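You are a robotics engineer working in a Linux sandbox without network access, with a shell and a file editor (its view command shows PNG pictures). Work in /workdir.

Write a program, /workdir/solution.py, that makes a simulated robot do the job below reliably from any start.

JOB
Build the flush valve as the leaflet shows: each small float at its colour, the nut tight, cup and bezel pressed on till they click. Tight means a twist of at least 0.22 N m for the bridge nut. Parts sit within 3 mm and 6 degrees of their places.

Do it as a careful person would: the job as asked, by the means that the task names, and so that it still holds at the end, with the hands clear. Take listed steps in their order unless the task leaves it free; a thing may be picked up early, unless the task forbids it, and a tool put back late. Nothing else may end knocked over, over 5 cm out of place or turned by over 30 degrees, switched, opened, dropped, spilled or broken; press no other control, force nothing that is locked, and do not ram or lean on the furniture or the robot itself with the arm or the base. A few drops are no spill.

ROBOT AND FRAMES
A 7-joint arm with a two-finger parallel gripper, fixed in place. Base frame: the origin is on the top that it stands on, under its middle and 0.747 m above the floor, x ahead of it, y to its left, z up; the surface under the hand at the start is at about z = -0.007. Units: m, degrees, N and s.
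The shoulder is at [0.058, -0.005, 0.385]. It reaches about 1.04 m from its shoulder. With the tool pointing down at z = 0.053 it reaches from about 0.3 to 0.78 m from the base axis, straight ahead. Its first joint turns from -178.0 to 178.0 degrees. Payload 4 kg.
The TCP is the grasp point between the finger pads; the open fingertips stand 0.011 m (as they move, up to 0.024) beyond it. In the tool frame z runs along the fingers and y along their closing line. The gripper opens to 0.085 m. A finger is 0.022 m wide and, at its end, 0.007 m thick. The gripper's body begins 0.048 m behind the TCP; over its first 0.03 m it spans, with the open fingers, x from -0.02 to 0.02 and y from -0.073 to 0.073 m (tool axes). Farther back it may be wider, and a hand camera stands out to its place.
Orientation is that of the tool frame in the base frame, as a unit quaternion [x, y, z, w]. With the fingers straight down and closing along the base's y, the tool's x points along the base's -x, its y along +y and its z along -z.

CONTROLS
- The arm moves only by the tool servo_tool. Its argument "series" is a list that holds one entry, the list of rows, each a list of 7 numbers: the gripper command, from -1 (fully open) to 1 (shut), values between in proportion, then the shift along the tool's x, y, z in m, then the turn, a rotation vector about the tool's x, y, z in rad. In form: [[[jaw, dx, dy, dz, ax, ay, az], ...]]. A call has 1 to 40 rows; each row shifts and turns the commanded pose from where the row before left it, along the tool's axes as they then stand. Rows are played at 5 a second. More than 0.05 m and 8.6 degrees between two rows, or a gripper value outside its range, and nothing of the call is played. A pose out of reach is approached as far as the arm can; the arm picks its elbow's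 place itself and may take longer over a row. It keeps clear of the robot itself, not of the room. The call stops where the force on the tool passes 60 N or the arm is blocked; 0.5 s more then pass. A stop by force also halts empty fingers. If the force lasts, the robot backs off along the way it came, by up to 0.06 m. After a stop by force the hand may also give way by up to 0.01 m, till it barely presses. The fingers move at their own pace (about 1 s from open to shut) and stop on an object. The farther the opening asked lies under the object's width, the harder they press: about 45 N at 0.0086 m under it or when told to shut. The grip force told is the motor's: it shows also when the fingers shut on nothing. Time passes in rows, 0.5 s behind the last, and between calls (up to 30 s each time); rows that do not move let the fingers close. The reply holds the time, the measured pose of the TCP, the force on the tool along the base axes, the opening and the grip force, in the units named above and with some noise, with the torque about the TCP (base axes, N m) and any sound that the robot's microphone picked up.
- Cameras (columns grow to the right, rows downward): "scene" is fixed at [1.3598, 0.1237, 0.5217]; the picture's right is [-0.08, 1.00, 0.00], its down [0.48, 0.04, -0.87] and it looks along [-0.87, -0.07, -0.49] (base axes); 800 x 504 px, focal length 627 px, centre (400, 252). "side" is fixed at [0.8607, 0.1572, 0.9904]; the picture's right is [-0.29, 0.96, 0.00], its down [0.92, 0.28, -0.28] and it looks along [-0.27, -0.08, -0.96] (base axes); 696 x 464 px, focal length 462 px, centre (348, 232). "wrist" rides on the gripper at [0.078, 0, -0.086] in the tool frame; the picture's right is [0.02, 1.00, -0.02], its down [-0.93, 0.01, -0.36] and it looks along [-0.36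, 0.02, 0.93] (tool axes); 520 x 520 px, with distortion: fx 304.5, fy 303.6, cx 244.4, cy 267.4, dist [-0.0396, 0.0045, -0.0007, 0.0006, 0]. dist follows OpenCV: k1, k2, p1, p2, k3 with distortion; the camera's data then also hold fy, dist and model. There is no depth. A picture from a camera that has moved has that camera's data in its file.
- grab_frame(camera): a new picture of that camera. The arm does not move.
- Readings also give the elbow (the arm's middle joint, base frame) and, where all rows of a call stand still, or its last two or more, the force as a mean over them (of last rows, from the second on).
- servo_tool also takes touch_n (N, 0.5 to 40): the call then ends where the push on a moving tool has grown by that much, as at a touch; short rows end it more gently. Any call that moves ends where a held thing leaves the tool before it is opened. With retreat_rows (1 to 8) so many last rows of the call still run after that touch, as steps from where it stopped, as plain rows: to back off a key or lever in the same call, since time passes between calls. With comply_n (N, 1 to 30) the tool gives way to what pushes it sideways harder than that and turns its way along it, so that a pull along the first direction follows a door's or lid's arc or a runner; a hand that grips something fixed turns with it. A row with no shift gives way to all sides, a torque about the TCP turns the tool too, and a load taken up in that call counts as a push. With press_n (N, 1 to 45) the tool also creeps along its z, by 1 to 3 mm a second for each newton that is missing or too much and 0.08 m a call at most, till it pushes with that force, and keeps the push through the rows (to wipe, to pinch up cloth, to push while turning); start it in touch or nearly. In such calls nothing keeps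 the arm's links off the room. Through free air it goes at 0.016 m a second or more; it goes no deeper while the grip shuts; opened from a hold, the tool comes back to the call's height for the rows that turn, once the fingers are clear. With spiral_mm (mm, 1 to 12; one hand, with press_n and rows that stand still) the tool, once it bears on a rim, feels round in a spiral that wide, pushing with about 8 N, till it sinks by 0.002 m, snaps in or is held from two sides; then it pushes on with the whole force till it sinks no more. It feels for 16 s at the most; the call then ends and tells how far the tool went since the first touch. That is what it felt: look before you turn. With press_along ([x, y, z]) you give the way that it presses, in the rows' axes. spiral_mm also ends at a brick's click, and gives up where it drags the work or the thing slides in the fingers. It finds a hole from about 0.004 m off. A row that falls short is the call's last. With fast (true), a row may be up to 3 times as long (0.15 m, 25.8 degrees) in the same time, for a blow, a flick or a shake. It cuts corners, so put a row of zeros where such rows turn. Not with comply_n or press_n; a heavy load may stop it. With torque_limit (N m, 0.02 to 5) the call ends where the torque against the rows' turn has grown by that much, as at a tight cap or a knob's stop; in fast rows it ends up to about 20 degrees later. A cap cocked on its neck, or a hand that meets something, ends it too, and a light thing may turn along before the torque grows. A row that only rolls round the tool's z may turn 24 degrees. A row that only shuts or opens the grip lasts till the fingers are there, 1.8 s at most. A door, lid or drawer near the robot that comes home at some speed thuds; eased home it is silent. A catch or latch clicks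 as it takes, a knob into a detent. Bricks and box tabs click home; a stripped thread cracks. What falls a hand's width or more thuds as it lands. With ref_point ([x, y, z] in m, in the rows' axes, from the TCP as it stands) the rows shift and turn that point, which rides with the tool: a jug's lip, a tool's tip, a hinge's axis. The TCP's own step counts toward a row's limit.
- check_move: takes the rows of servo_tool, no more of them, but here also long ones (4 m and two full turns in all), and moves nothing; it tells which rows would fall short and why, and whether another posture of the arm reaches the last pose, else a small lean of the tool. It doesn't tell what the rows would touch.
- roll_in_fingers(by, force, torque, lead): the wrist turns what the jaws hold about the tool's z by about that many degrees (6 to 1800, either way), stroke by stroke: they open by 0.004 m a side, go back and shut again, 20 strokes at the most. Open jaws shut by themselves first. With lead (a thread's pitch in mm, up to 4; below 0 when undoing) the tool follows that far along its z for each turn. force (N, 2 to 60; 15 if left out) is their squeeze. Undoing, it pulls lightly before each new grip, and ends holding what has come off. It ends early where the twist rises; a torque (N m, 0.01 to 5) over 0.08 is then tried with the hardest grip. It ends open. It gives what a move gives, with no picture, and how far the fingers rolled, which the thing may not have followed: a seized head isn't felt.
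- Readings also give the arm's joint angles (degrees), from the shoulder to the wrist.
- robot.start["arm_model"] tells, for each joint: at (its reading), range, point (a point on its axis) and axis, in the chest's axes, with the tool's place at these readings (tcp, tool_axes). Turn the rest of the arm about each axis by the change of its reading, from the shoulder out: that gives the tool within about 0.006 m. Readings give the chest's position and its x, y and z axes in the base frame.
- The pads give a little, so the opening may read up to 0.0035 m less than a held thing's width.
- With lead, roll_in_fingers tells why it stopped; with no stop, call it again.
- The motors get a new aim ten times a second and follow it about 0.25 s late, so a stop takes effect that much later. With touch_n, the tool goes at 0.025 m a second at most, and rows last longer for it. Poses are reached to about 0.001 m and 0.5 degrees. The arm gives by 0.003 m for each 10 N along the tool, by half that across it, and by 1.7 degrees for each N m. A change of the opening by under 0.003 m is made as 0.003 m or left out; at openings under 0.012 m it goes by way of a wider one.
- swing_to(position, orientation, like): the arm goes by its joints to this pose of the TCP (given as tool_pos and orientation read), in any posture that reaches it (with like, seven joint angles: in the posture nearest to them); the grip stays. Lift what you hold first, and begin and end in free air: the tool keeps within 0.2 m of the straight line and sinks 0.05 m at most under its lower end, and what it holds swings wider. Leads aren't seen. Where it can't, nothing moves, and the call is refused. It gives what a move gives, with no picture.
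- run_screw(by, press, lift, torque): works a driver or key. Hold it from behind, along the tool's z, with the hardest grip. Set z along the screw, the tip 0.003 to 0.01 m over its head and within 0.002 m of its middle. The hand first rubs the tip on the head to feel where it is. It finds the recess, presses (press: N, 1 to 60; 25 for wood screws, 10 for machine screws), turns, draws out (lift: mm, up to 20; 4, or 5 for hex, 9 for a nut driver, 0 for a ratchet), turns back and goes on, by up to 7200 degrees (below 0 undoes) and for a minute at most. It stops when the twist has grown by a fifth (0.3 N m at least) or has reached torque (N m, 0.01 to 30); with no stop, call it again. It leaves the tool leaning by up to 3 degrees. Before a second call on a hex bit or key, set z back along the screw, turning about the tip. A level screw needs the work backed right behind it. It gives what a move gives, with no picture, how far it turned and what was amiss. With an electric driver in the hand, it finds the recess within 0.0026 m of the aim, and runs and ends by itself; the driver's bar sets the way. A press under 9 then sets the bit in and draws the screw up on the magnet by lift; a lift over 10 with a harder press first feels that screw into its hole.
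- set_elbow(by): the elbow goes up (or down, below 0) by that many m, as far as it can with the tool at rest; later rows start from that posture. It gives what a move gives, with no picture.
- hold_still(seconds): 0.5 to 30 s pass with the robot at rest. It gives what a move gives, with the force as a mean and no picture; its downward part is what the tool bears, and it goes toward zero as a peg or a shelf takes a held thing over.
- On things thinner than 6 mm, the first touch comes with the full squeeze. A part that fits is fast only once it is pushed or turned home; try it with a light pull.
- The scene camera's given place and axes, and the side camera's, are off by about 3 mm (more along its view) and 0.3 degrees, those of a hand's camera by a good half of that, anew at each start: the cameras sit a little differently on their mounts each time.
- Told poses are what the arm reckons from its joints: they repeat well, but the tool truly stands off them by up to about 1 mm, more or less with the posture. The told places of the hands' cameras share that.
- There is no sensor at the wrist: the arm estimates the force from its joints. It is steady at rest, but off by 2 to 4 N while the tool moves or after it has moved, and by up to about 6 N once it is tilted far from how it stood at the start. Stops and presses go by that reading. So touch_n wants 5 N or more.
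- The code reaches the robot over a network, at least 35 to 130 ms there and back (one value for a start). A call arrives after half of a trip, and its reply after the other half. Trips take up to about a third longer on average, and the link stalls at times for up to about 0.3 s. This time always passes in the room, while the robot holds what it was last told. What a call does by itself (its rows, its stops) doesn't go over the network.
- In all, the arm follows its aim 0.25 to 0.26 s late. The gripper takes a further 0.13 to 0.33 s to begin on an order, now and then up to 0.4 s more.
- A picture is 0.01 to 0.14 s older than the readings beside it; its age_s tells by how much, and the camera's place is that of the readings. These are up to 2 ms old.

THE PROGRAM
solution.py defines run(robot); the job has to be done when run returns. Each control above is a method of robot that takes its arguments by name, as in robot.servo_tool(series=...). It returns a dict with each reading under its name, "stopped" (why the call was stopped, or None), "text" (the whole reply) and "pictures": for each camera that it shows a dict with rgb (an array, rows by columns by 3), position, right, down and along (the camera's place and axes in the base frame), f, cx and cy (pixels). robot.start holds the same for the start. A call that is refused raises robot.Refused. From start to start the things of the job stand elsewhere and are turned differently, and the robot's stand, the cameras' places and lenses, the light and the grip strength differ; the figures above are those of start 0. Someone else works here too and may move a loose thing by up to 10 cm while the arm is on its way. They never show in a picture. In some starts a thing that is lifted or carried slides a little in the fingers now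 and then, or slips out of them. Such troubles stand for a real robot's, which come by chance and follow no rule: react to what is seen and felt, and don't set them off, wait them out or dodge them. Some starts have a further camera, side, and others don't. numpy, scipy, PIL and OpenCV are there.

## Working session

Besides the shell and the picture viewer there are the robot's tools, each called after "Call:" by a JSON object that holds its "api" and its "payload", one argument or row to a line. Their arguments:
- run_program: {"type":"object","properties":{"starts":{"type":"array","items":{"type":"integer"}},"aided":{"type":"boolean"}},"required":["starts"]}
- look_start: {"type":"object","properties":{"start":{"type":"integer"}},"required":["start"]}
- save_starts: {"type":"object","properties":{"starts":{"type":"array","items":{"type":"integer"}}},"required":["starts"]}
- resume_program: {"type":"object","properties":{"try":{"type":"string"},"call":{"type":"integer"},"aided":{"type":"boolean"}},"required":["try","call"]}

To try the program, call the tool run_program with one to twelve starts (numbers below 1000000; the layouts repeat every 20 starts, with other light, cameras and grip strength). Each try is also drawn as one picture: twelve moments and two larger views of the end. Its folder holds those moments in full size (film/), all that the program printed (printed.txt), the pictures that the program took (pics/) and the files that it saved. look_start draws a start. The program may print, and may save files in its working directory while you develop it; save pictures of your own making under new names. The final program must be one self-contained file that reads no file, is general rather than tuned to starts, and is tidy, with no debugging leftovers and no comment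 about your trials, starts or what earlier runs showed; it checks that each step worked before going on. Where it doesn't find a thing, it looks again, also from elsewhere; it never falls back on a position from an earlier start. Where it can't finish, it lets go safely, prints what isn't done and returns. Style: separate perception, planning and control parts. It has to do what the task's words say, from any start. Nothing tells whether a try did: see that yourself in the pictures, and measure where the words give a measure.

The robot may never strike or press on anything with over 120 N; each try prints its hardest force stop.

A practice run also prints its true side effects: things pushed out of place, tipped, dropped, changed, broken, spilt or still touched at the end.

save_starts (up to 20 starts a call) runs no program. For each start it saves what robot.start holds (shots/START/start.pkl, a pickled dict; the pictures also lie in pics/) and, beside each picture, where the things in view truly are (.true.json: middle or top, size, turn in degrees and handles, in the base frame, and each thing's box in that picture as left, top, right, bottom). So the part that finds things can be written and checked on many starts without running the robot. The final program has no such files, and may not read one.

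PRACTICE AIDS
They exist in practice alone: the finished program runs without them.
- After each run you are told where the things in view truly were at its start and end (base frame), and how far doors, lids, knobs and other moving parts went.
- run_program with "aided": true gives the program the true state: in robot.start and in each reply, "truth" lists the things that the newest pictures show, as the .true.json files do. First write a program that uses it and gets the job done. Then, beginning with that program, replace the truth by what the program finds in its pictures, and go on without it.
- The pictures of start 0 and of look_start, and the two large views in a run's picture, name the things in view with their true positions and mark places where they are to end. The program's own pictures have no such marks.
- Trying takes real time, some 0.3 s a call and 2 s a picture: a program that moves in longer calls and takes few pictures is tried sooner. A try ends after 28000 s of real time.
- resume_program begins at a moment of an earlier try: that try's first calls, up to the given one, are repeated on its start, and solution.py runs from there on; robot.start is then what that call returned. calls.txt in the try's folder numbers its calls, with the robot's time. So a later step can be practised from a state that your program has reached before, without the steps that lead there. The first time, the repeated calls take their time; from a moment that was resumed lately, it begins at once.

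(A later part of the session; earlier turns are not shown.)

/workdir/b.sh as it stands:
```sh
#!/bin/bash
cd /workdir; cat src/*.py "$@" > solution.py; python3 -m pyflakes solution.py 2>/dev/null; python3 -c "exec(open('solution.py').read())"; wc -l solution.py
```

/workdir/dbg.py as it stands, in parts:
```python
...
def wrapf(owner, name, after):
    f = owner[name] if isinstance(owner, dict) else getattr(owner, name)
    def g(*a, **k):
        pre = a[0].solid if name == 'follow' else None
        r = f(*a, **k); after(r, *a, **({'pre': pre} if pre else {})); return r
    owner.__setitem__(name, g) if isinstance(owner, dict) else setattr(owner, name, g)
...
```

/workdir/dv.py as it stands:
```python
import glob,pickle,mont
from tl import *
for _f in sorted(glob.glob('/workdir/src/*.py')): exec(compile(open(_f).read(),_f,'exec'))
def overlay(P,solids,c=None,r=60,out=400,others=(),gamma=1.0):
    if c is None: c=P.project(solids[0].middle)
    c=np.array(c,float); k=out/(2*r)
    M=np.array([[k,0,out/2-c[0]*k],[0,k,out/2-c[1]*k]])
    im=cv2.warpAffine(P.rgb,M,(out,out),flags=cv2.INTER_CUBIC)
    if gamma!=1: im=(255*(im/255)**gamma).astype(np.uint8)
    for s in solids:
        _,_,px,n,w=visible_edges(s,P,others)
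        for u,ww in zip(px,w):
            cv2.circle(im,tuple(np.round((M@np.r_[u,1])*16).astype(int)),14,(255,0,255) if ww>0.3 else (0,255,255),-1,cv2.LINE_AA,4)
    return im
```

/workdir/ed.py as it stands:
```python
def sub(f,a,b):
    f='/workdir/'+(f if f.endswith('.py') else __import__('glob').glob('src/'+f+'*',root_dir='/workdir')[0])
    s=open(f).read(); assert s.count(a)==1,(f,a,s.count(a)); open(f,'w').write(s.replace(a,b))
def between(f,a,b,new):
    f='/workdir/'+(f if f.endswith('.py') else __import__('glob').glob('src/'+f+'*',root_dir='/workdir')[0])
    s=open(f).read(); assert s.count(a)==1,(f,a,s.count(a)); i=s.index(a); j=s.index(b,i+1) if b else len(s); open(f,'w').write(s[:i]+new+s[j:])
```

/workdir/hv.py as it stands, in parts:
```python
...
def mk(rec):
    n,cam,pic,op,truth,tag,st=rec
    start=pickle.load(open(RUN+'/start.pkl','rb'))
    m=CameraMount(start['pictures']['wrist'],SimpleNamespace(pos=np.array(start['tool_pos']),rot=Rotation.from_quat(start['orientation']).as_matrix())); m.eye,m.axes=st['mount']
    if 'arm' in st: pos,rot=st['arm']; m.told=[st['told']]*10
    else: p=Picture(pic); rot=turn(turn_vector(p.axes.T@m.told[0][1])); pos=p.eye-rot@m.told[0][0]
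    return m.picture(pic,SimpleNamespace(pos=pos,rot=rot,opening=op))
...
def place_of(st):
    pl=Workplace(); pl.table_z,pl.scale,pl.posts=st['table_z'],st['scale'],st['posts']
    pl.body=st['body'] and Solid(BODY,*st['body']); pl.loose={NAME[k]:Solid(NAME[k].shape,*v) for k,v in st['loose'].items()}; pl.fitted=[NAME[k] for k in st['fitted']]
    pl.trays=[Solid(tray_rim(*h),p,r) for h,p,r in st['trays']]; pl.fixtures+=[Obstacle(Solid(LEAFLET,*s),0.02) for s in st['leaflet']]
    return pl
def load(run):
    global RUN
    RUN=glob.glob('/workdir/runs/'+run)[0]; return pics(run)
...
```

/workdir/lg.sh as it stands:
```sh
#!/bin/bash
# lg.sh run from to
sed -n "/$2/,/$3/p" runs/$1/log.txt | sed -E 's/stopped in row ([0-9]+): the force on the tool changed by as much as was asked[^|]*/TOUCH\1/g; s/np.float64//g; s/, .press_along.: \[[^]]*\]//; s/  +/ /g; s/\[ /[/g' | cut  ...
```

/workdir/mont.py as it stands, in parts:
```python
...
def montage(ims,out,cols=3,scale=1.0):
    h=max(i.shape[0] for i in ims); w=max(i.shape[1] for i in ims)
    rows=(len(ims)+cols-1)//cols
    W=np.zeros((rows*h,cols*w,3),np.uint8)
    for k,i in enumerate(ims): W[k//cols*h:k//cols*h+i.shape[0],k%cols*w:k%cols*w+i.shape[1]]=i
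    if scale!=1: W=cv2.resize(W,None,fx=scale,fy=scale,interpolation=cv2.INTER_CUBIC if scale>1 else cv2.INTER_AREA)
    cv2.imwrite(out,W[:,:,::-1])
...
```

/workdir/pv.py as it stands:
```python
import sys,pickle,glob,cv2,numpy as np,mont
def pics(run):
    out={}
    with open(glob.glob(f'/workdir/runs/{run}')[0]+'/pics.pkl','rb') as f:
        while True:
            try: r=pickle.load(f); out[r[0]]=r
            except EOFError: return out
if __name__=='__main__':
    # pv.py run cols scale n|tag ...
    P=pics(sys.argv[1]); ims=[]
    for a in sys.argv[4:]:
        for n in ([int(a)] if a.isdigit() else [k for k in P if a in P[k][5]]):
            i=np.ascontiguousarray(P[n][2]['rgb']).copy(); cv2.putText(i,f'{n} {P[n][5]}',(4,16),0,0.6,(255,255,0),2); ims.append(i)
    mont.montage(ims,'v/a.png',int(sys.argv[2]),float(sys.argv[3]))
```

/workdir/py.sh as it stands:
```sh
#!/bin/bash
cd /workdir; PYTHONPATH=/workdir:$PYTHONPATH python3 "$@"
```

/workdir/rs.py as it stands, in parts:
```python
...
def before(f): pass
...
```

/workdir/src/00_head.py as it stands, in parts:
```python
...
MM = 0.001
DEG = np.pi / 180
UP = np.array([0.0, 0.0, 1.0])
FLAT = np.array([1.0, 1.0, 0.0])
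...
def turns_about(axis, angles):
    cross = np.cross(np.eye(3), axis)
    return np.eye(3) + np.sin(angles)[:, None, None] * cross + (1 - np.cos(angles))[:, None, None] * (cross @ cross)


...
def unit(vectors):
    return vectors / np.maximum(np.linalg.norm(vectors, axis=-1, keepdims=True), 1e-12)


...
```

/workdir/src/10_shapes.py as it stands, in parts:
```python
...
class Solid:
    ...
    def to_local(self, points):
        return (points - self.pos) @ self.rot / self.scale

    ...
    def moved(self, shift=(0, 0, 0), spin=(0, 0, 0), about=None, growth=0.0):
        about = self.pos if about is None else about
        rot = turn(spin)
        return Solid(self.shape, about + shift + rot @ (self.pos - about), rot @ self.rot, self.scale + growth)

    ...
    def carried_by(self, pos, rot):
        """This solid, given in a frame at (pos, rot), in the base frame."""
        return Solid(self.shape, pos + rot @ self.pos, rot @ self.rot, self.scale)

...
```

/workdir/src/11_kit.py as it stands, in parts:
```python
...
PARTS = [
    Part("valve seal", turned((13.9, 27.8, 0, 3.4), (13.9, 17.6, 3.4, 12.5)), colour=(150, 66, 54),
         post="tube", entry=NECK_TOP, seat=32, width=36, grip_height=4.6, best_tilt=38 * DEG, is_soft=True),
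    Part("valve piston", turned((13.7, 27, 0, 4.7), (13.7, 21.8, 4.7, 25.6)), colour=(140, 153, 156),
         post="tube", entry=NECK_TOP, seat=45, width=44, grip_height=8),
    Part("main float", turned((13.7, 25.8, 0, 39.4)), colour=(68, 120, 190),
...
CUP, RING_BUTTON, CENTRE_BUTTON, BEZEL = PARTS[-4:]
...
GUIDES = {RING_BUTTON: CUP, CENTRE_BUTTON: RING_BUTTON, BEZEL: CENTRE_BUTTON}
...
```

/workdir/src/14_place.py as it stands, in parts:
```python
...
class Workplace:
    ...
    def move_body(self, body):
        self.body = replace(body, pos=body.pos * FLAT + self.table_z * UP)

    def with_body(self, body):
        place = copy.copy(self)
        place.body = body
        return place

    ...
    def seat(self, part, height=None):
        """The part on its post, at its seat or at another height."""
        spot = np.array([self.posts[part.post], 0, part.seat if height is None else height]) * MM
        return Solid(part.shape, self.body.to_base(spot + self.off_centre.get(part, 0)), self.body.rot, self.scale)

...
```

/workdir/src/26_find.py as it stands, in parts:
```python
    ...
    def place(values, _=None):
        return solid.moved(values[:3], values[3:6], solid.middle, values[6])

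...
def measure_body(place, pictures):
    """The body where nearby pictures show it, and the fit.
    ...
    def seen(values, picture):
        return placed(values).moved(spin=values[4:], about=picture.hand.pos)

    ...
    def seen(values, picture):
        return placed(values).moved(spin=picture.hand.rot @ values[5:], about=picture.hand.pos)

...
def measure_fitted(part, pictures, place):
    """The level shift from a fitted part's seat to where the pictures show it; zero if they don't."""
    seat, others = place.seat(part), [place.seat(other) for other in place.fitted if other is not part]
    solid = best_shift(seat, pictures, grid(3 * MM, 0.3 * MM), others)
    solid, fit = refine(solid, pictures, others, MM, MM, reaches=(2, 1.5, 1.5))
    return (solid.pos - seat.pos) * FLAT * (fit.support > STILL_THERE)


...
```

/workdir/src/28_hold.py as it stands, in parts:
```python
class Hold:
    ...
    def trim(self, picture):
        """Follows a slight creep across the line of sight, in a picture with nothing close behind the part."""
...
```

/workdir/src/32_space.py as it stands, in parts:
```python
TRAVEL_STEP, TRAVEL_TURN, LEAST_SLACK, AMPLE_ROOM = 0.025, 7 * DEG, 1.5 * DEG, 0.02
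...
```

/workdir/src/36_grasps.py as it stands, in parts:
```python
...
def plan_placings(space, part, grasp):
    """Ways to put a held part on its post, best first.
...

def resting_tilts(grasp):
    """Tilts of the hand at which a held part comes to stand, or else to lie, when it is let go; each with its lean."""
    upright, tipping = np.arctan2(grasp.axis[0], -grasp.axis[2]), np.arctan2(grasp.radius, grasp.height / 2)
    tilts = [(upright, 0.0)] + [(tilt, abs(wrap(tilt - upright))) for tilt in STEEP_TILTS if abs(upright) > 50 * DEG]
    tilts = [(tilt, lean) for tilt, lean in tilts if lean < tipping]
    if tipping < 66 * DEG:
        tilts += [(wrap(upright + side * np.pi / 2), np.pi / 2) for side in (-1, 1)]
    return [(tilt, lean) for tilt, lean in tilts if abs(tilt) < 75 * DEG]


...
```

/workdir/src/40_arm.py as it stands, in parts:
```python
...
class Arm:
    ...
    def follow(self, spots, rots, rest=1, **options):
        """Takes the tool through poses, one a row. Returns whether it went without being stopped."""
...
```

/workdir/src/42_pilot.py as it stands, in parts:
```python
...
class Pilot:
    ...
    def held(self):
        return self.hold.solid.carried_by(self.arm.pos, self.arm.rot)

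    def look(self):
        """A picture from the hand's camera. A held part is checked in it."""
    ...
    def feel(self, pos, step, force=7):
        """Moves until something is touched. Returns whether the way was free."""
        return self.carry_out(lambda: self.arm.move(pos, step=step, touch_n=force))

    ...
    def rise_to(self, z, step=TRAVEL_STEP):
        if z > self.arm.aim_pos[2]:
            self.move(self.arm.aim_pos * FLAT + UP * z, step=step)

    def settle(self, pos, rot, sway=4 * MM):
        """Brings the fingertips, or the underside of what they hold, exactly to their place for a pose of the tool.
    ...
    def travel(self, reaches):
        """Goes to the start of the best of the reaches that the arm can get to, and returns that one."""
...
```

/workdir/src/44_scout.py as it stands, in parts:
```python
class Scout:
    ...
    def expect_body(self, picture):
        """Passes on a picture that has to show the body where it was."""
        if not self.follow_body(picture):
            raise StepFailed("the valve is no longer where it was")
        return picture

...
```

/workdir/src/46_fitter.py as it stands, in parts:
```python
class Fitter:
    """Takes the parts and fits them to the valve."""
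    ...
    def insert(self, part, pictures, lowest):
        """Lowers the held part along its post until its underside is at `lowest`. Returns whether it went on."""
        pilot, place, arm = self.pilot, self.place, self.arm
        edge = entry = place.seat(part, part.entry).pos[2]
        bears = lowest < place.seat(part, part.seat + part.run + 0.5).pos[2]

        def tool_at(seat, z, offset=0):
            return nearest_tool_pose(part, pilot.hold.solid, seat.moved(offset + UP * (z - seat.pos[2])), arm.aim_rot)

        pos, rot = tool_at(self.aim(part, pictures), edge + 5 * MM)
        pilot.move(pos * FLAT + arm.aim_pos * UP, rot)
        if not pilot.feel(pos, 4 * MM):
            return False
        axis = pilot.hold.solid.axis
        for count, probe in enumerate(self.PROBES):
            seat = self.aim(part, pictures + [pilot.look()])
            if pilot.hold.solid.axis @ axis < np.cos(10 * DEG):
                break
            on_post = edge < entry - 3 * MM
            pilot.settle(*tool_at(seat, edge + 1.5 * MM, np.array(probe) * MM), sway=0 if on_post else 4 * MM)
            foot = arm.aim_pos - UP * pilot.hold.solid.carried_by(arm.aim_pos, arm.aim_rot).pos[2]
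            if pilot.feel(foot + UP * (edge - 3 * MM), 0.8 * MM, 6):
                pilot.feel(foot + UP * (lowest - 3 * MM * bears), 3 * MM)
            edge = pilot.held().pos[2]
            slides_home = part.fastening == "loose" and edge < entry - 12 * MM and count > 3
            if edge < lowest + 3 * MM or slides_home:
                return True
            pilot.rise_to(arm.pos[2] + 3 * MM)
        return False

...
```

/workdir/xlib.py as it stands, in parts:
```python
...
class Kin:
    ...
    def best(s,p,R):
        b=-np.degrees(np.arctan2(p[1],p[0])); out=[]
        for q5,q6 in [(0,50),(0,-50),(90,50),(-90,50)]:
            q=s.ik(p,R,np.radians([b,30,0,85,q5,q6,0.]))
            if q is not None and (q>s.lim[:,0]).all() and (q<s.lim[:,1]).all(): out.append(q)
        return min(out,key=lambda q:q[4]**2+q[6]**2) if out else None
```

```bash
cd /workdir && cat k1.py; cat hv.py | head -40; cat > k8.py <<'E'
from k1 import *
R=load('039_start67'); ims=[]
for n in (454,560,470,473,477,579):
    P=mk(R[n]); pl=place_of(R[n][6]); S=[]
    for part in (CUP,RING_BUTTON,CENTRE_BUTTON):
        d=measure_fitted(part,[P],pl); S.append(pl.seat(part).moved(d)); print(n,part.name,d/MM,np.array(R[n][4][part.name]['centre'])/MM, S[-1].middle/MM)
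    ims.append(overlay(P,S,r=70,out=500))
mont.montage(ims,'v/a.png',3,1)
E
./py.sh k8.py
```

```text
from hv import *
import hv
np.set_printoptions(precision=1,suppress=True,linewidth=200)
def pic(R,n):
    P=mk(R[n]); h=R[min(j for j in R if j>n)][6]['hold'] or R[n][6]['hold']
    P.held=Solid(NAME[h[0]].shape,*h[1]).carried_by(P.hand.pos,P.hand.rot); return P
def sets(R,name):
    ks=sorted(R); out=[]
    for i,k in enumerate(ks):
        if R[k][5]=='insert '+name and R[ks[i-1]][5]=='put '+name: out.append(ks[i-2:i+1])
    return out
if __name__=='__main__':
  for name in sys.argv[1:]:
    part=NAME[name]; print(name)
    for run in sorted(glob.glob('/workdir/runs/028*')+glob.glob('/workdir/runs/036*')):
        R=load(run.split('/')[-1])
        for ns in sets(R,name):
            P=[pic(R,n) for n in ns]; pl=place_of(R[ns[-1]][6]); body,_=measure_body(pl,P); pl=pl.with_body(body)
            others=[pl.seat(o) for o in pl.fitted if o is not GUIDES[part]]; s=pl.seat(GUIDES[part])
            ax=np.array([unit(np.cross(UP,P[2].hand.rot[:,1])),P[2].hand.rot[:,1]])
            o=''
            for Q in (P[:1],P[1:2],P[:2],P[2:],P):
                g,f=refine(s,Q,others,across=MM); o+=' | %s %.2f %3d'%(ax@(g.pos-s.pos)/MM,f.support,f.shown)
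            print(run[-11:],ns[-1],o)
import sys
from dv import *
from pv import pics
def mk(rec):
    n,cam,pic,op,truth,tag,st=rec
    start=pickle.load(open(RUN+'/start.pkl','rb'))
    m=CameraMount(start['pictures']['wrist'],SimpleNamespace(pos=np.array(start['tool_pos']),rot=Rotation.from_quat(start['orientation']).as_matrix())); m.eye,m.axes=st['mount']
    if 'arm' in st: pos,rot=st['arm']; m.told=[st['told']]*10
    else: p=Picture(pic); rot=turn(turn_vector(p.axes.T@m.told[0][1])); pos=p.eye-rot@m.told[0][0]
    return m.picture(pic,SimpleNamespace(pos=pos,rot=rot,opening=op))
NAME={p.name:p for p in PARTS}
def place_of(st):
    pl=Workplace(); pl.table_z,pl.scale,pl.posts=st['table_z'],st['scale'],st['posts']
    pl.body=st['body'] and Solid(BODY,*st['body']); pl.loose={NAME[k]:Solid(NAME[k].shape,*v) for k,v in st['loose'].items()}; pl.fitted=[NAME[k] for k in st['fitted']]
    pl.trays=[Solid(tray_rim(*h),p,r) for h,p,r in st['trays']]; pl.fixtures+=[Obstacle(Solid(LEAFLET,*s),0.02) for s in st['leaflet']]
    return pl
def load(run):
    global RUN
    RUN=glob.glob('/workdir/runs/'+run)[0]; return pics(run)
if __name__=='__main__':
    R=load(sys.argv[1]); ims=[]
    ks=[k for k in R if any(a==str(k) or a in R[k][5] for a in sys.argv[2:])]
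    for k in ks:
        P=mk(R[k]); nxt=R[min(j for j in R if j>k)][6]['hold'] or R[k][6]['hold']
        if not nxt: continue
        s=Solid(NAME[nxt[0]].shape,*nxt[2]).carried_by(P.hand.pos,P.hand.rot)
        im=overlay(P,[s],r=90,out=380); cv2.putText(im,str(k),(4,16),0,0.6,(255,255,0),2); ims.append(im)
    mont.montage(ims,'v/a.png',4,1)
454 button cup [ 0.3 -0.  -0. ] [410. 316. 155.] [409.5 315.8 155.7]
454 ring button [ 0.3 -0.2  0. ] [409. 315. 168.] [409.5 315.6 168.5]
454 centre button [ 0.1 -1.3  0. ] [410. 315. 172.] [409.3 314.6 172.2]
560 button cup [-0.  -0.1 -0. ] [410. 316. 155.] [409.1 315.8 155.7]
560 ring button [-0.5  0.5  0. ] [409. 317. 168.] [408.7 316.4 168.5]
560 centre button [-0.8  0.6 -0. ] [409. 317. 172.] [408.4 316.5 172.2]
470 button cup [-1.   0.7 -0. ] [410. 316. 155.] [408.2 316.5 155.7]
470 ring button [ 1.4 -1.5  0. ] [409. 315. 168.] [410.5 314.3 168.5]
470 centre button [ 0.8 -1.1 -0. ] [410. 315. 172.] [410.  314.7 172.2]
473 button cup [ 0.4 -3.6 -0. ] [410. 316. 155.] [409.5 312.4 155.7]
473 ring button [ 0.3 -1.4 -0. ] [409. 315. 168.] [409.4 314.6 168.5]
473 centre button [ 0.5 -1.2  0. ] [410. 315. 172.] [409.6 314.8 172.2]
477 button cup [ 0.1 -3.2 -0. ] [410. 316. 155.] [409.3 312.8 155.7]
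477 ring button [-0.2 -1.4 -0. ] [409. 315. 168.] [409.1 314.6 168.5]
477 centre button [ 0.3 -1.1  0. ] [410. 315. 172.] [409.5 314.9 172.2]
579 button cup [-0.2 -3.1 -0. ] [410. 316. 155.] [408.9 313.  155.7]
579 ring button [ 0.1  0.1 -0. ] [409. 317. 168.] [409.3 316.1 168.5]
579 centre button [-0.4  1.  -0. ] [409. 317. 172.] [408.8 317.  172.2]
```

View /workdir/v/a.png

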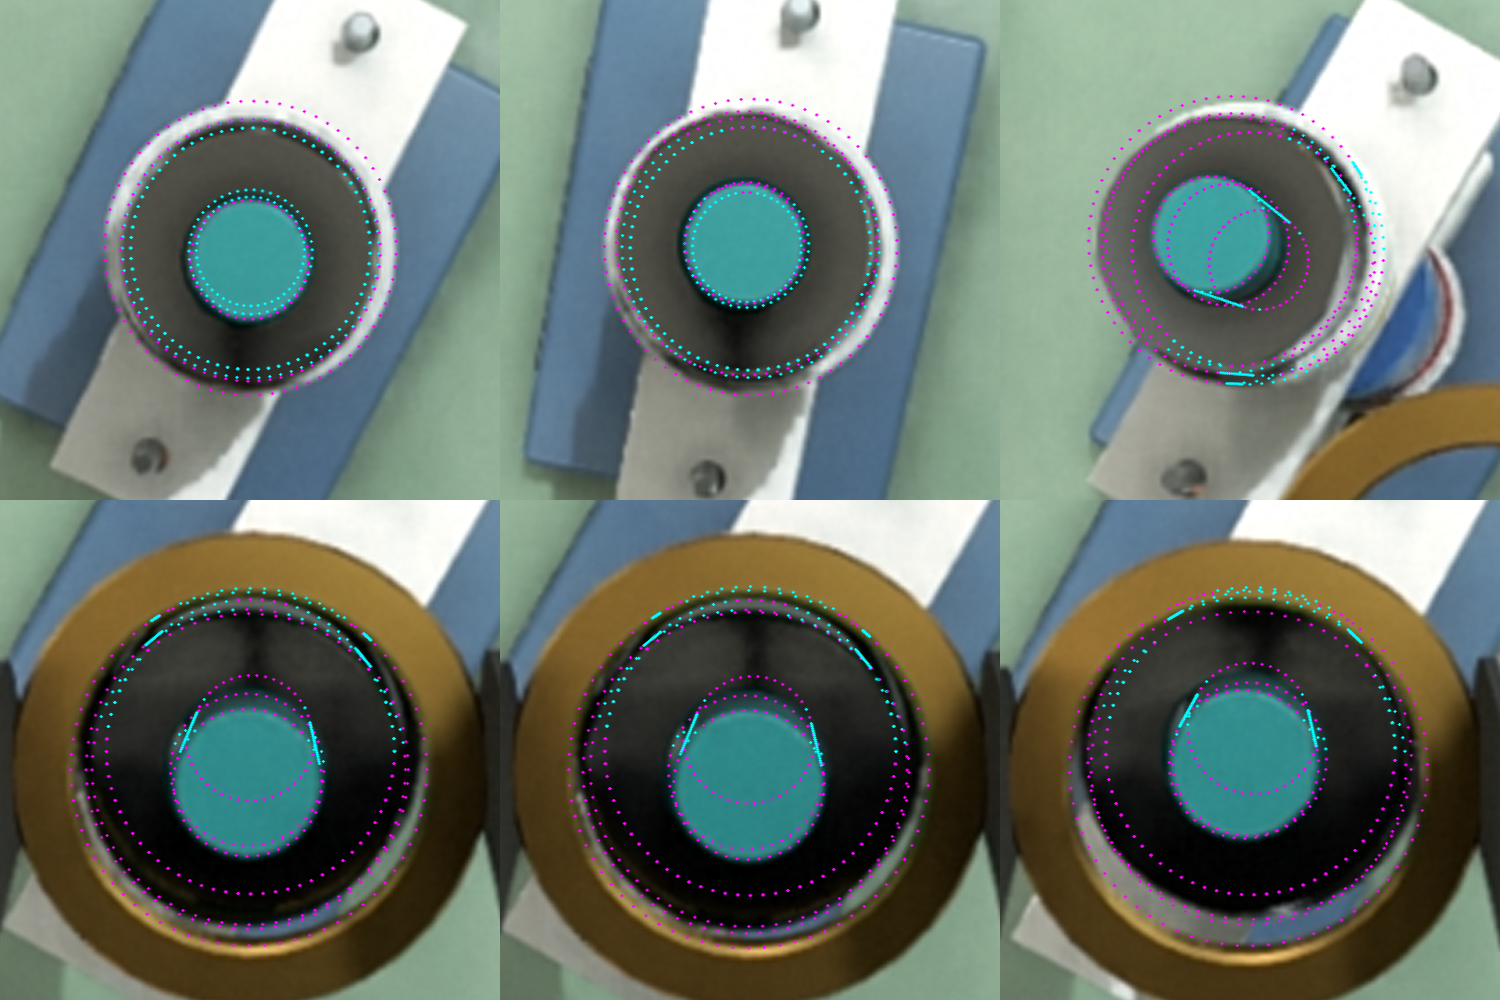

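```bash
cd /workdir && for r in runs/028* runs/036* runs/039*; do echo -n "$(basename $r) $(grep -o 'survey scale [0-9.]*' $r/log.txt | cut -d' ' -f3): "; grep "picture insert" $r/log.txt | sed -E 's/.*insert (.*) t=.*/\1/' | uniq -c | awk '{printf "%s ", $1}'; echo; done; cat src/42_pilot.py | sed -n 1,200p; sed -n 38,80p src/40_arm.py
```

```text
028_start36 1.047: 1 1 1 1 1 1 1 1 1 1 1 1 1 
028_start38 0.928: 1 1 1 1 1 1 1 1 1 1 1 1 1 
028_start39 0.930: 1 1 1 1 1 1 1 1 1 1 1 1 1 
028_start40 0.968: 1 1 1 1 1 1 1 1 1 1 1 1 1 
036_start57 0.969: 1 1 1 1 1 1 1 1 1 1 6 1 1 
036_start61 0.928: 1 1 1 1 1 1 1 1 1 1 1 2 17 
036_start62 1.036: 1 1 1 1 1 1 1 1 1 1 1 1 3 
036_start63 1.018: 1 1 1 1 1 1 1 1 1 1 1 1 1 
036_start64 0.976: 1 1 1 1 1 1 1 1 1 1 1 1 1 
036_start65 0.921: 1 1 1 1 1 1 1 1 1 1 1 1 1 
039_start66 1.016: 1 1 1 1 1 1 1 1 1 1 1 1 2 
039_start67 0.943: 1 1 1 1 1 1 1 1 1 1 1 1 27 
039_start68 1.012: 1 1 1 2 1 1 1 1 1 1 1 1 2 
039_start69 1.002: 1 1 1 1 1 1 1 1 1 1 1 1 1 
039_start70 1.031: 1 1 2 1 1 1 1 1 1 1 1 2 1 
039_start79 0.936: 1 1 1 1 1 4 1 1 1 1 1 1 1 


class PartLost(StepFailed):
    """The part is no longer between the fingers."""


class NoWay(StepFailed):
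    """The hand can't get to where it is wanted."""


class Pilot:
    """Takes the hand, with its camera and whatever it holds, safely about the workplace."""

    CLEAR_HEIGHT = 0.4

    def __init__(self, robot):
        self.arm, self.place, self.hold = Arm(robot), Workplace(), None
        self.space = Space(Kinematics(robot.start), self.place)
        self.mount = CameraMount(robot.start["pictures"]["wrist"], self.arm)
        self.mount.measure_by_pads(robot.start["pictures"]["wrist"], self.arm.opening)

    def held(self):
        return self.hold.solid.carried_by(self.arm.pos, self.arm.rot)

    def look(self):
        """A picture from the hand's camera. A held part is checked in it."""
        data = self.arm.frame("wrist")
        if self.arm.opening > FULL_OPENING - 0.6 * MM and self.place.body is None:
            self.mount.measure_by_pads(data, self.arm.opening)
        picture = self.mount.picture(data, self.arm)
        if self.hold:
            if self.grip_is_empty() or not self.hold.follow(picture):
                self.place.last_seen[self.hold.part], self.hold = self.held().middle, None
                self.arm.call("hold_still", seconds=2)
                raise PartLost("it slipped out of the fingers")
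            picture.held = self.hold.solid.carried_by(picture.hand.pos, picture.hand.rot)
        return picture

    def grip_is_empty(self):
        return self.arm.opening < jaw_opening(self.hold.part, self.hold.solid) - 7 * MM

    def carry_out(self, motion):
        """Runs a motion and returns whether the way was free.

        The robot halts when the load on its fingers fades. That may be a lost part, but also the soft seal
        giving way or the fingertips coming off a rim, so the motion goes on if nothing is missing.
        """
        for _ in range(4):
            free, halted = motion(), self.arm.let_go
            if self.hold and (halted or self.grip_is_empty()):
                self.look()
            if not halted:
                break
        return free

    def expect_free(self, motion):
        if not self.carry_out(motion):
            raise StepFailed(f"the arm was stopped ({self.arm.reply['stopped']})")

    def feel(self, pos, step, force=7):
        """Moves until something is touched. Returns whether the way was free."""
        return self.carry_out(lambda: self.arm.move(pos, step=step, touch_n=force))

    def move(self, pos, rot=None, step=TRAVEL_STEP):
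        self.expect_free(lambda: self.arm.move(pos, rot, step))

    def follow(self, way):
        (spots, rots), arm = way, self.arm

        def onward():
            away = np.linalg.norm(spots - arm.aim_pos, axis=1) + 0.1 * np.linalg.norm(rots - arm.aim_rot, axis=(1, 2))
            first = away.argmin() if arm.let_go else 0
            return arm.follow(spots[first:], rots[first:])

        self.expect_free(onward)

    def rise_to(self, z, step=TRAVEL_STEP):
        if z > self.arm.aim_pos[2]:
            self.move(self.arm.aim_pos * FLAT + UP * z, step=step)

    def settle(self, pos, rot, sway=4 * MM):
        """Brings the fingertips, or the underside of what they hold, exactly to their place for a pose of the tool.

        The joints stick a little, but alike on the same way, so it comes the same way again with its aim corrected.
        """
        point = self.hold.solid.pos if self.hold else UP * tip_reach(self.arm.opening)
        way = np.outer([1, 1, 0, 0, 0, 0], sway * unit(np.cross(UP, pos))) + np.outer([6, 6, 6, 6, 3, 0], MM * UP)
        aim = pos
        for gain in (1.0, 0.6, 0.6, 0.5, 0.5):
            self.follow((aim + way, np.array([rot] * len(way))))
            miss = FLAT * (self.arm.pos - pos + (self.arm.rot - rot) @ point)
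            if np.linalg.norm(miss) < 0.28 * MM:
                return
            aim = aim - gain * miss

    def travel(self, reaches):
        """Goes to the start of the best of the reaches that the arm can get to, and returns that one."""
        if not reaches:
            raise NoWay("there is no room for the hand")
        balls = hand_balls(self.arm.opening, self.hold and self.hold.solid)
        reach = self.space.route(self.arm, reaches, balls)
        if reach is None:
            self.change_posture(reaches, balls)
            reach = self.space.route(self.arm, reaches, balls)
        if reach is None:
            raise NoWay("the arm has no way there")
        self.follow(reach.way)
        return reach

    def change_posture(self, reaches, balls):
        """High over the table, swings the arm into a posture from which one of the reaches can be had."""
        self.go_clear()
        for pos, rot, joints in self.space.postures_over(reaches, self.CLEAR_HEIGHT, balls):
            if self.carry_out(lambda: self.arm.swing(pos, rot, joints)):
                break

    def go_clear(self):
        """Takes the hand high over the table."""
        spot = Space.EASY_RADIUS * unit(self.arm.pos * FLAT) + UP * self.CLEAR_HEIGHT
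        headings = heading_of(self.arm.rot) + np.array([0, 30, -30, 60, -60]) * DEG
        reaches = [Reach(spot[None], tool_frame(heading, 10 * DEG)) for heading in headings]
        reach = self.space.route(self.arm, reaches, hand_balls(self.arm.opening, self.hold and self.hold.solid))
        if reach is None:
            self.rise_to(self.CLEAR_HEIGHT)
        else:
            self.follow(reach.way)

    def view(self, eye, points):
        """A picture of the points from `eye` or, where the camera can't be there, from higher up and nearer in."""
        easy = Space.EASY_RADIUS * unit(eye * FLAT) + UP * max(eye[2], 0.5)
        for share in (0.0, 0.2, 0.5, 1.0):
            reaches = plan_views(self.space, self.mount, eye + share * (easy - eye), np.atleast_2d(points))
            if len(reaches) > 2:
                break
        self.travel(reaches)
        if self.hold is None and self.arm.jaw > -1:
            self.arm.grip(FULL_OPENING)
        return self.look()
    def play(self, rows, **options):
        return self.call("servo_tool", series=[[[self.jaw, *map(float, row)] for row in rows]], **options)

    def follow(self, spots, rots, rest=1, **options):
        """Takes the tool through poses, one a row. Returns whether it went without being stopped."""
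        for first in range(0, len(spots), self.MAX_ROWS - rest):
            rows = []
            for pos, rot in islice(zip(spots, rots), first, first + self.MAX_ROWS - rest):
                rows.append([*((pos - self.aim_pos) @ self.aim_rot), *turn_vector(self.aim_rot.T @ rot)])
                self.aim_pos, self.aim_rot = pos, rot
            if self.play(rows + [[0] * 6] * rest, **options)["stopped"]:
                return False
        return True

    def move(self, pos, rot=None, step=TRAVEL_STEP, **options):
        """Moves the tool in a straight line, `step` a row."""
        spin = np.zeros(3) if rot is None else turn_vector(self.aim_rot.T @ rot)
        count = 1 + int(max(np.linalg.norm(pos - self.aim_pos) / step, np.linalg.norm(spin) / TRAVEL_TURN))
        rots = [self.aim_rot @ turn(spin * (k + 1) / count) for k in range(count)]
        return self.follow(np.linspace(self.aim_pos, pos, count + 1)[1:], rots, **options)

    def grip(self, opening):
        self.jaw = float(np.clip(1 - 2 * opening / FULL_OPENING, -1, 1))
        self.play([[0] * 6])

    def swing(self, pos, rot, joints):
        """Goes to a pose by the joints. Returns whether it got there."""
        try:
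            self.call("swing_to", position=pos.tolist(), orientation=Rotation.from_matrix(rot).as_quat().tolist(),
                      like=np.degrees(joints).tolist())
        except self.robot.Refused:
            return False
        if not self.reply["stopped"]:
            self.aim_pos, self.aim_rot = pos, rot
        return not self.reply["stopped"]

    def frame(self, camera):
        return self.robot.grab_frame(camera=camera)["pictures"][camera]
```

```bash
cd /workdir && cp -r src src_bak_039 && python3 - <<'E'
from ed import *
sub('46','''            on_post = edge < entry - 3 * MM
            pilot.settle(*tool_at(seat, edge + 1.5 * MM, np.array(probe) * MM), sway=0 if on_post else 4 * MM)
            foot = arm.aim_pos - UP * pilot.hold.solid.carried_by(arm.aim_pos, arm.aim_rot).pos[2]
            if pilot.feel(foot + UP * (edge - 3 * MM), 0.8 * MM, 6):
                pilot.feel(foot + UP * (lowest - 3 * MM * bears), 3 * MM)
''','''            on_post = edge < entry - 3 * MM
            pos, rot = tool_at(seat, edge, np.array(probe) * MM)
            if part is BEZEL and not on_post:
                entered = pilot.feel_along(plan_hooking(pilot.hold.solid, pos, rot))
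            else:
                pilot.settle(pos + 1.5 * MM * UP, rot, sway=0 if on_post else 4 * MM)
                entered = pilot.feel(arm.aim_pos * FLAT + UP * (pos[2] - 3 * MM), 0.8 * MM, 6)
            if entered:
                pilot.feel(arm.aim_pos * FLAT + UP * (pos[2] - edge + lowest - 3 * MM * bears), 3 * MM)
''')
sub('42','''    def move(self, pos, rot=None, step=TRAVEL_STEP):
''','''    def feel_along(self, way, force=9):
        """Goes through poses until something is touched. Returns whether the way was free."""
        return self.arm.follow(*way, touch_n=force)

    def move(self, pos, rot=None, step=TRAVEL_STEP):
''')
sub('36','''def resting_tilts(''','''def plan_hooking(grasp, pos, rot):
    """Tool poses that take the held bezel over the cup's rim, from the pose at which it would lie on that rim.

    Its lowered edge hooks behind the rim and bears on it while it comes level, which lines the two up.
    """
    ahead = unit(np.cross(UP, rot[:, 1]))
    pivot = grasp.carried_by(pos, rot).pos + CUP.shape.radius * grasp.scale * ahead
    # mm ahead, mm up, degrees of dip
    stages = np.array([(0, 5, 0), (1.5, 3, 11), (1.5, -2.5, 11), (-1.5, -2.5, 11), (-2, -2.5, 5), (-2.5, -3, 0), (0, -5, 0)])
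    steps = np.vstack([np.linspace(a, b, 5)[1:] for a, b in zip(stages, stages[1:])])
    dips = turns_about(np.cross(UP, ahead), steps[:, 2] * DEG)
    return pivot + steps[:, :2] @ np.array([ahead, UP]) * MM + dips @ (pos - pivot), dips @ rot


def resting_tilts(''')
E
grep -n "def tool_frame" -A10 src/*.py
cat > xhook.py <<'E'
_put = Fitter.put; _done = []
OFF = [(0, 0)] + [(r * np.cos(a), r * np.sin(a)) for r in (1.0, 1.8) for a in np.arange(0, 360, 60) * DEG]
def put(self, part):
    pilot = self.pilot
    while len(_done) < len(OFF):
        off = OFF[len(_done)]; _done.append(1)
        reach, pictures = pilot.travel(plan_placings(self.space, part, pilot.hold.solid)), []
        for spot in reach.path[:2]:
            pilot.move(spot); pictures.append(self.scout.expect_body(pilot.look())); pilot.hold.trim(pictures[-1])
        ah = unit(np.cross(UP, reach.rot[:, 1]))
        self.PROBES = [off[0] * ah + off[1] * np.cross(UP, ah)]
        ok = self.insert(part, pictures, reach.grasp.carried_by(reach.path[-1], reach.rot).pos[2] + 2 * MM)
        print('off', np.round(off, 1), ok, _n[0], 'z %.1f' % (self.place.body.to_local(pilot.held().pos)[2] / MM), 'tilt', TRUTH[part.name]['tilt']); pilot.rise_to(reach.path[0][2], 0.008)
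    del self.PROBES
    _put(self, part)
Fitter.put = put
del GUIDES[BEZEL]
E
./py.sh rs.py 039_start67 453 1 xhook.py
```

```text
src/30_kinematics.py:7:def tool_frame(heading, tilt=0.0):
src/30_kinematics.py-8-    """Fingers down with the camera toward the heading; a tilt leans the fingertips that way too."""
src/30_kinematics.py-9-    return turn(UP * heading) @ turn((0, -tilt, 0)) @ np.diag([1.0, -1.0, -1.0])
src/30_kinematics.py-10-
src/30_kinematics.py-11-
src/30_kinematics.py-12-def heading_of(rot):
src/30_kinematics.py-13-    return bearing(np.cross(UP, rot[:, 1]))
src/30_kinematics.py-14-
src/30_kinematics.py-15-
src/30_kinematics.py-16-class Kinematics:
src/30_kinematics.py-17-    """The arm's joints, for many postures at once."""
2238 solution.py
```

Call:
{"api": "resume_program", "payload": {
  "try": "039_start67",
  "call": 452,
  "aided": true
}}

```text
start 67: the program ran to its end; ended at 1259 s after 188 calls; force stops 0; side effects: none; picture: runs/040_start67/film.png
truly, at the start (base frame, m): flush valve body middle [0.41, 0.316, 0.072], turned -116.0 degrees; valve seal middle [0.518, -0.009, 0.003], turned 84.0 degrees; valve piston middle [0.453, -0.003, 0.009], turned 104.0 degrees; main float middle [0.512, 0.116, 0.015], turned 36.0 degrees; long float stop middle [0.547, 0.525, 0.018], turned 164.0 degrees; half flush float middle [0.36, 0.028, 0.01], turned 132.0 degrees; short float stop middle [0.437, 0.124, 0.006], turned 113.0 degrees; full flush float middle [0.371, 0.12, 0.01], turned -8.0 degrees; valve bridge middle [0.368, 0.611, 0.001], turned -112.0 degrees; ring button middle [0.471, 0.523, 0.009], turned -145.0 degrees; centre button middle [0.405, 0.075, 0.013], turned 52.0 degrees; bridge nut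 middle [0.412, 0.516, 0.003], turned -106.0 degrees; button cup middle [0.454, 0.618, 0.011], turned 16.0 degrees; button bezel middle [0.54, 0.6, 0.004], turned -92.0 degrees; flush valve leaflet middle [0.176, 0.385, 0.125], turned 91.0 degrees; button tray middle [0.468, 0.581, -0.002], turned 70.0 degrees
truly, at the end (base frame, m): flush valve body middle [0.41, 0.316, 0.072], turned -118.0 degrees; valve seal middle [0.41, 0.317, 0.029], turned -173.0 degrees; valve piston middle [0.41, 0.316, 0.048], turned 16.0 degrees; main float middle [0.409, 0.315, 0.079], turned 37.0 degrees; long float stop middle [0.431, 0.358, 0.045], turned 150.0 degrees; half flush float middle [0.431, 0.358, 0.08], turned 109.0 degrees; short float stop middle [0.388, 0.275, 0.032], turned 115.0 degrees; full flush float middle [0.388, 0.274, 0.055], turned -51.0 degrees; valve bridge middle [0.41, 0.316, 0.112], turned -117.0 degrees; ring button middle [0.41, 0.316, 0.168], turned -98.0 degrees; centre button middle [0.409, 0.315, 0.172], turned -157.0 degrees; bridge nut middle [0.41, 0.316, 0.123], turned -114.0 degrees; button cup middle [0.41, 0.316, 0.155], turned 48.0 degrees; button bezel middle [0.41, 0.316, 0.165], turned -72.0 degrees; float tray middle [0.438, 0.053, -0.002], turned 84.0 degrees; flush valve leaflet middle [0.176, 0.385, 0.125], turned 91.0 degrees
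off [0 0] False 23 z 189.3 tilt 0
off [1. 0.] False 34 z 189.0 tilt 3
off [0.5 0.9] False 45 z 190.5 tilt 6
off [-0.5  0.9] False 57 z 187.6 tilt 1
off [-1.  0.] True 68 z 182.6 tilt 1
off [-0.5 -0.9] True 79 z 179.0 tilt 1
off [ 0.5 -0.9] True 90 z 179.6 tilt 0
off [1.8 0. ] True 101 z 180.2 tilt 0
off [0.9 1.6] True 112 z 179.3 tilt 1
off [-0.9  1.6] True 123 z 180.8 tilt 0
off [-1.8  0. ] True 134 z 180.5 tilt 1
off [-0.9 -1.6] False 145 z 189.5 tilt 0
off [ 0.9 -1.6] False 156 z 193.0 tilt 0
fitted button bezel 186
```

```bash
cd /workdir && ./lg.sh 040_start67 "#15 " "#157" 150 | grep "touch_n=9\|^hold\|^body 3" | sed 's/; the commanded.*//' | awk '/^hold/{h=$0; next} /^body/{next} {print h; print}'
```

```text
hold True sup 0.81/0.89 SLID [-0.08 0. 0.85] 0.0 TRUE d[-0. 0.1 -1.5] tilt 0
 #22 servo touch_n=9 p [409.7 310.7 195. ] e [0. 0. 0.] F [-0.5 0.5 1.2] Mz -0.11 w 53.8/46 stopped in row 25: TOUCH
hold True sup 0.80/0.89 SLID [-0.24 0. 0.72] -0.2 TRUE d[0.4 -0. -1.7] tilt 3
 #33 servo touch_n=9 p [409.6 311.5 194.3] e [0. 0. 0.] F [0. 2.1 2.8] Mz -0.12 w 53.8/46 stopped in row 25: TOUCH
hold True sup 0.82/0.89 SLID [-0.29 0. 0.81] -0.1 TRUE d[0.2 -0.8 -3.3] tilt 6
 #44 servo touch_n=9 p [409. 312.2 195.4] e [0. 0. 0.] F [0.1 0.7 1.5] Mz 0.1 w 53.8/46 stopped in row 18: TOUCH
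hold True sup 0.85/0.89 TRUE d[0.8 -0.2 -2.7] tilt 1
 #55 servo touch_n=9 p [409.2 307.7 192.4] e [0. 0. 0.] F [2.7 -0.5 6.6] Mz 0.2 w 53.8/46 
hold True sup 0.72/0.89 TRUE d[0.6 0.2 -1.3] tilt 1
 #67 servo touch_n=9 p [409.3 317. 194.6] e [0. 0. 0.] F [-1.3 3.7 8. ] Mz 0.0 w 52.6/42 
hold True sup 0.75/0.89 TRUE d[0.7 -0.1 -0.5] tilt 1
 #78 servo touch_n=9 p [410. 314.6 191. ] e [-0.1 -0.7 -0.4] F [-1.3 2.1 2. ] Mz -0.01 w 52.3/40 
hold True sup 0.77/0.89 TRUE d[0.7 0.8 -0.7] tilt 0
 #89 servo touch_n=9 p [409.9 316.3 191.5] e [0. -0.1 0.1] F [0.5 0.6 0.3] Mz -0.01 w 52.3/40 
hold True sup 0.73/0.89 TRUE d[0.2 0.9 -0.4] tilt 0
 #100 servo touch_n=9 p [409.2 317. 191. ] e [0.1 -0.7 -0.4] F [0.3 -2.3 0.8] Mz -0.04 w 52.3/40 
hold True sup 0.75/0.89 TRUE d[0.6 0.1 -1. ] tilt 1
 #111 servo touch_n=9 p [408.3 315.3 191.4] e [0.6 -1.3 -0. ] F [1.3 2.8 2.6] Mz -0.17 w 52.3/39 
hold True sup 0.76/0.89 TRUE d[0.9 0.5 -0.8] tilt 0
 #122 servo touch_n=9 p [408.5 314.8 191.5] e [0.8 -0.3 0.1] F [3.1 3.1 4.2] Mz 0.02 w 52.3/39 
hold True sup 0.75/0.89 TRUE d[0.4 0.4 -0.6] tilt 1
 #133 servo touch_n=9 p [409.7 314.8 191.2] e [0.2 0.5 -0.2] F [-0.1 2.7 1.5] Mz -0.14 w 52.3/40 
hold True sup 0.67/0.89 TRUE d[0.8 -0.1 -0.3] tilt 0
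 #144 servo touch_n=9 p [410. 316.4 196.9] e [0. 0. 0.] F [-3.1 2. 1.7] Mz -0.26 w 52.3/40 stopped in row 19: TOUCH
hold True sup 0.71/0.89 TRUE d[0.1 0. -0.7] tilt 0
 #155 servo touch_n=9 p [410.1 323.5 201. ] e [0. 0. 0.] F [-0.5 0.5 0.6] Mz -0.15 w 52.3/39 stopped in row 14: TOUCH
```

```bash
cd /workdir && cat > k9.py <<'E'
import glob,pickle,numpy as np
from pv import pics
out=[]
for run in sorted(glob.glob('runs/0[234]*')):
    try: R=pics(run.split('/')[-1])
    except Exception as e: continue
    for n,r in R.items():
        if len(r)<7 or 'arm' not in r[6] and 0: continue
        st=r[6]; pic=r[2]
        out.append((run[5:],n,r[5],r[3],st['scale'],np.degrees(np.arctan2(pic['right'][1],pic['right'][0])),{k:(v.get('turn',v.get('yaw')),v['centre'],v.get('tilt')) for k,v in r[4].items()}))
    last=r
print(last[4]['button cup'])
pickle.dump(out,open('/tmp/k9.pkl','wb')); print(len(out))
E
./py.sh k9.py
```

```text
{'name': 'button cup', 'centre': [0.41, 0.316, 0.155], 'size': [0.045, 0.045, 0.028], 'yaw': 48.0, 'tilt': 0, 'foot_top_z': [0.141, 0.169]}
3918
```

```bash
cd /workdir && cat > k10.py <<'E'
import pickle,numpy as np
from itertools import groupby
O=pickle.load(open('/tmp/k9.pkl','rb'))
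for name in ('button cup','button bezel','ring button','centre button','valve piston','main float'):
    D=[]; seen=set()
    for run,n,tag,w,s,cy,T in O:
        if tag in('pick '+name,'put '+name,'insert '+name) and tag!='pick '+name and name in T:
            k=(run[4:],round(w*1e4))
            if k in seen: continue
            seen.add(k); D.append((T[name][0]-cy,w/s*1e3))
    D=np.array(D); best=[]
    for N in range(4,41):
        A=np.c_[np.ones(len(D)),np.cos(np.radians(N*D[:,0])),np.sin(np.radians(N*D[:,0]))]
        c,*_=np.linalg.lstsq(A,D[:,1],rcond=None); best.append((np.std(D[:,1]-A@c).round(2),N,c.round(2)))
    best.sort(key=lambda b:b[0]); print(name,len(D),'min/max',D[:,1].min().round(1),D[:,1].max().round(1),'sd',D[:,1].std().round(2),best[:3])
for run,g in groupby([o for o in O if o[2]=='insert button bezel'],key=lambda o:o[0]):
    g=list(g); print(run,len(g),'scale %.2f'%g[0][4],[int(o[6]['button bezel'][0]-o[6]['button cup'][0])%90 for o in g])
E
./py.sh k10.py
```

```text
button cup 17 min/max 46.1 48.0 sd 0.56 [(np.float64(0.33), 12, array([47.38,  0.66,  0.11])), (np.float64(0.46), 7, array([47.2 , -0.3 ,  0.37])), (np.float64(0.47), 17, array([ 4.728e+01, -4.900e-01,  4.000e-02]))]
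button bezel 21 min/max 55.0 57.0 sd 0.58 [(np.float64(0.37), 12, array([56.3 ,  0.56,  0.14])), (np.float64(0.46), 11, array([56.26,  0.42,  0.4 ])), (np.float64(0.47), 17, array([56.34,  0.44,  0.32]))]
ring button 16 min/max 39.0 40.6 sd 0.42 [(np.float64(0.24), 26, array([39.72,  0.11,  0.5 ])), (np.float64(0.28), 12, array([39.86,  0.54, -0.04])), (np.float64(0.34), 29, array([39.87, -0.05,  0.34]))]
centre button 16 min/max 17.2 17.9 sd 0.21 [(np.float64(0.15), 7, array([17.58,  0.19,  0.13])), (np.float64(0.16), 36, array([17.65, -0.1 ,  0.17])), (np.float64(0.16), 38, array([17.65,  0.05,  0.15]))]
valve piston 22 min/max 34.6 44.2 sd 3.3 [(np.float64(2.72), 4, array([41.58, -2.57,  1.96])), (np.float64(2.79), 29, array([42.07, -2.52, -0.95])), (np.float64(2.83), 12, array([42.34, -0.23, -2.86]))]
main float 20 min/max 43.0 52.2 sd 2.53 [(np.float64(2.09), 12, array([49.89,  0.35,  1.91])), (np.float64(2.11), 27, array([50.06,  1.52,  1.44])), (np.float64(2.14), 4, array([50.75,  0.99, -1.97]))]
028_start36 1 scale 1.05 [58]
028_start38 1 scale 0.93 [68]
028_start39 1 scale 0.93 [23]
028_start40 1 scale 0.97 [11]
036_start57 1 scale 0.97 [78]
036_start61 17 scale 0.93 [65, 65, 65, 65, 65, 65, 65, 65, 65, 65, 65, 65, 65, 65, 50, 50, 50]
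036_start62 3 scale 1.04 [33, 31, 0]
036_start63 1 scale 1.02 [4]
036_start64 1 scale 0.98 [28]
036_start65 1 scale 0.92 [69]
037_start61 7 scale 0.93 [80, 50, 50, 20, 65, 50, 65]
038_start62 8 scale 1.04 [32, 77, 47, 47, 16, 45, 45, 30]
039_start66 2 scale 1.02 [55, 54]
039_start67 27 scale 0.94 [74, 74, 74, 74, 74, 74, 74, 74, 74, 74, 74, 74, 73, 73, 66, 66, 66, 66, 65, 65, 65, 64, 64, 64, 61, 61, 60]
039_start68 2 scale 1.01 [53, 53]
039_start69 1 scale 1.00 [59]
039_start70 1 scale 1.03 [43]
039_start79 1 scale 0.94 [24]
040_start67 14 scale 0.94 [73, 73, 73, 72, 63, 61, 61, 62, 62, 62, 61, 61, 61, 61]
```

```bash
cd /workdir && cp src/36_grasps.py hook_36.py.txt && cp src_bak_039/* src/ && python3 - <<'E'
from ed import *
sub('46','''            if pilot.feel(foot + UP * (edge - 3 * MM), 0.8 * MM, 6):
                pilot.feel(foot + UP * (lowest - 3 * MM * bears), 3 * MM)
''','''            if pilot.feel(foot + UP * (edge - 3 * MM), 0.8 * MM, 6):
                pilot.feel(foot + UP * (lowest - 3 * MM * bears), 3 * MM)
            if part in GUIDES and pilot.held().pos[2] > entry - 3 * MM:
                pilot.wiggle()
                pilot.feel(foot + UP * (lowest - 3 * MM * bears), MM)
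''')
sub('42','''    def travel(self, reaches):
''','''    def wiggle(self):
        """Twists the held part to and fro about its axis under a light push."""
        arm, middle = self.arm, self.held().pos
        turns = turns_about(UP, 16 * DEG * np.sin(np.linspace(0, 2 * np.pi, 33)))
        self.follow((middle - 1.5 * MM * UP + turns @ (arm.aim_pos - middle), turns @ arm.aim_rot))

    def travel(self, reaches):
''')
E
cat > xhook.py <<'E'
_put = Fitter.put; _done = []
OFF = [(0, 0)] + [(r * np.cos(a), r * np.sin(a)) for r in (0.7, 1.4) for a in np.arange(0, 360, 72) * DEG]
def put(self, part):
    pilot = self.pilot
    while len(_done) < len(OFF):
        off = OFF[len(_done)]; _done.append(1)
        reach, pictures = pilot.travel(plan_placings(self.space, part, pilot.hold.solid)), []
        for spot in reach.path[:2]:
            pilot.move(spot); pictures.append(self.scout.expect_body(pilot.look())); pilot.hold.trim(pictures[-1])
        self.PROBES = [(*off, 0)]; _c[0] = 0; before = [TRUTH[p.name]['centre'][:2] for p in PARTS[-4:-1]]; y = (TRUTH[BEZEL.name]['yaw'] - TRUTH[CUP.name]['yaw']) % 30
        ok = self.insert(part, pictures, reach.grasp.carried_by(reach.path[-1], reach.rot).pos[2] + 2 * MM)
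        print('off', np.round(off, 1), ok, 'wig', _c[0], _n[0], 'z %.1f' % (self.place.body.to_local(pilot.held().pos)[2] / MM), 'tilt', TRUTH[part.name]['tilt'], 'yaw', y, (np.array(before[1]) - before[0]) / MM); pilot.rise_to(reach.path[0][2], 0.008)
    del self.PROBES
    _put(self, part)
Fitter.put = put; _c = [0]
wrapf(Pilot, 'wiggle', lambda *a: _c.__setitem__(0, _c[0] + 1))
GUIDES[BEZEL] = None
_aim = Fitter.aim
def aim(self, part, pictures):
    body, _ = measure_body(self.place, pictures); self.place.move_body(body); return self.place.with_body(body).seat(part)
Fitter.aim = aim
E
./py.sh rs.py 039_start67 453 1 xhook.py
```

```text
2229 solution.py
```

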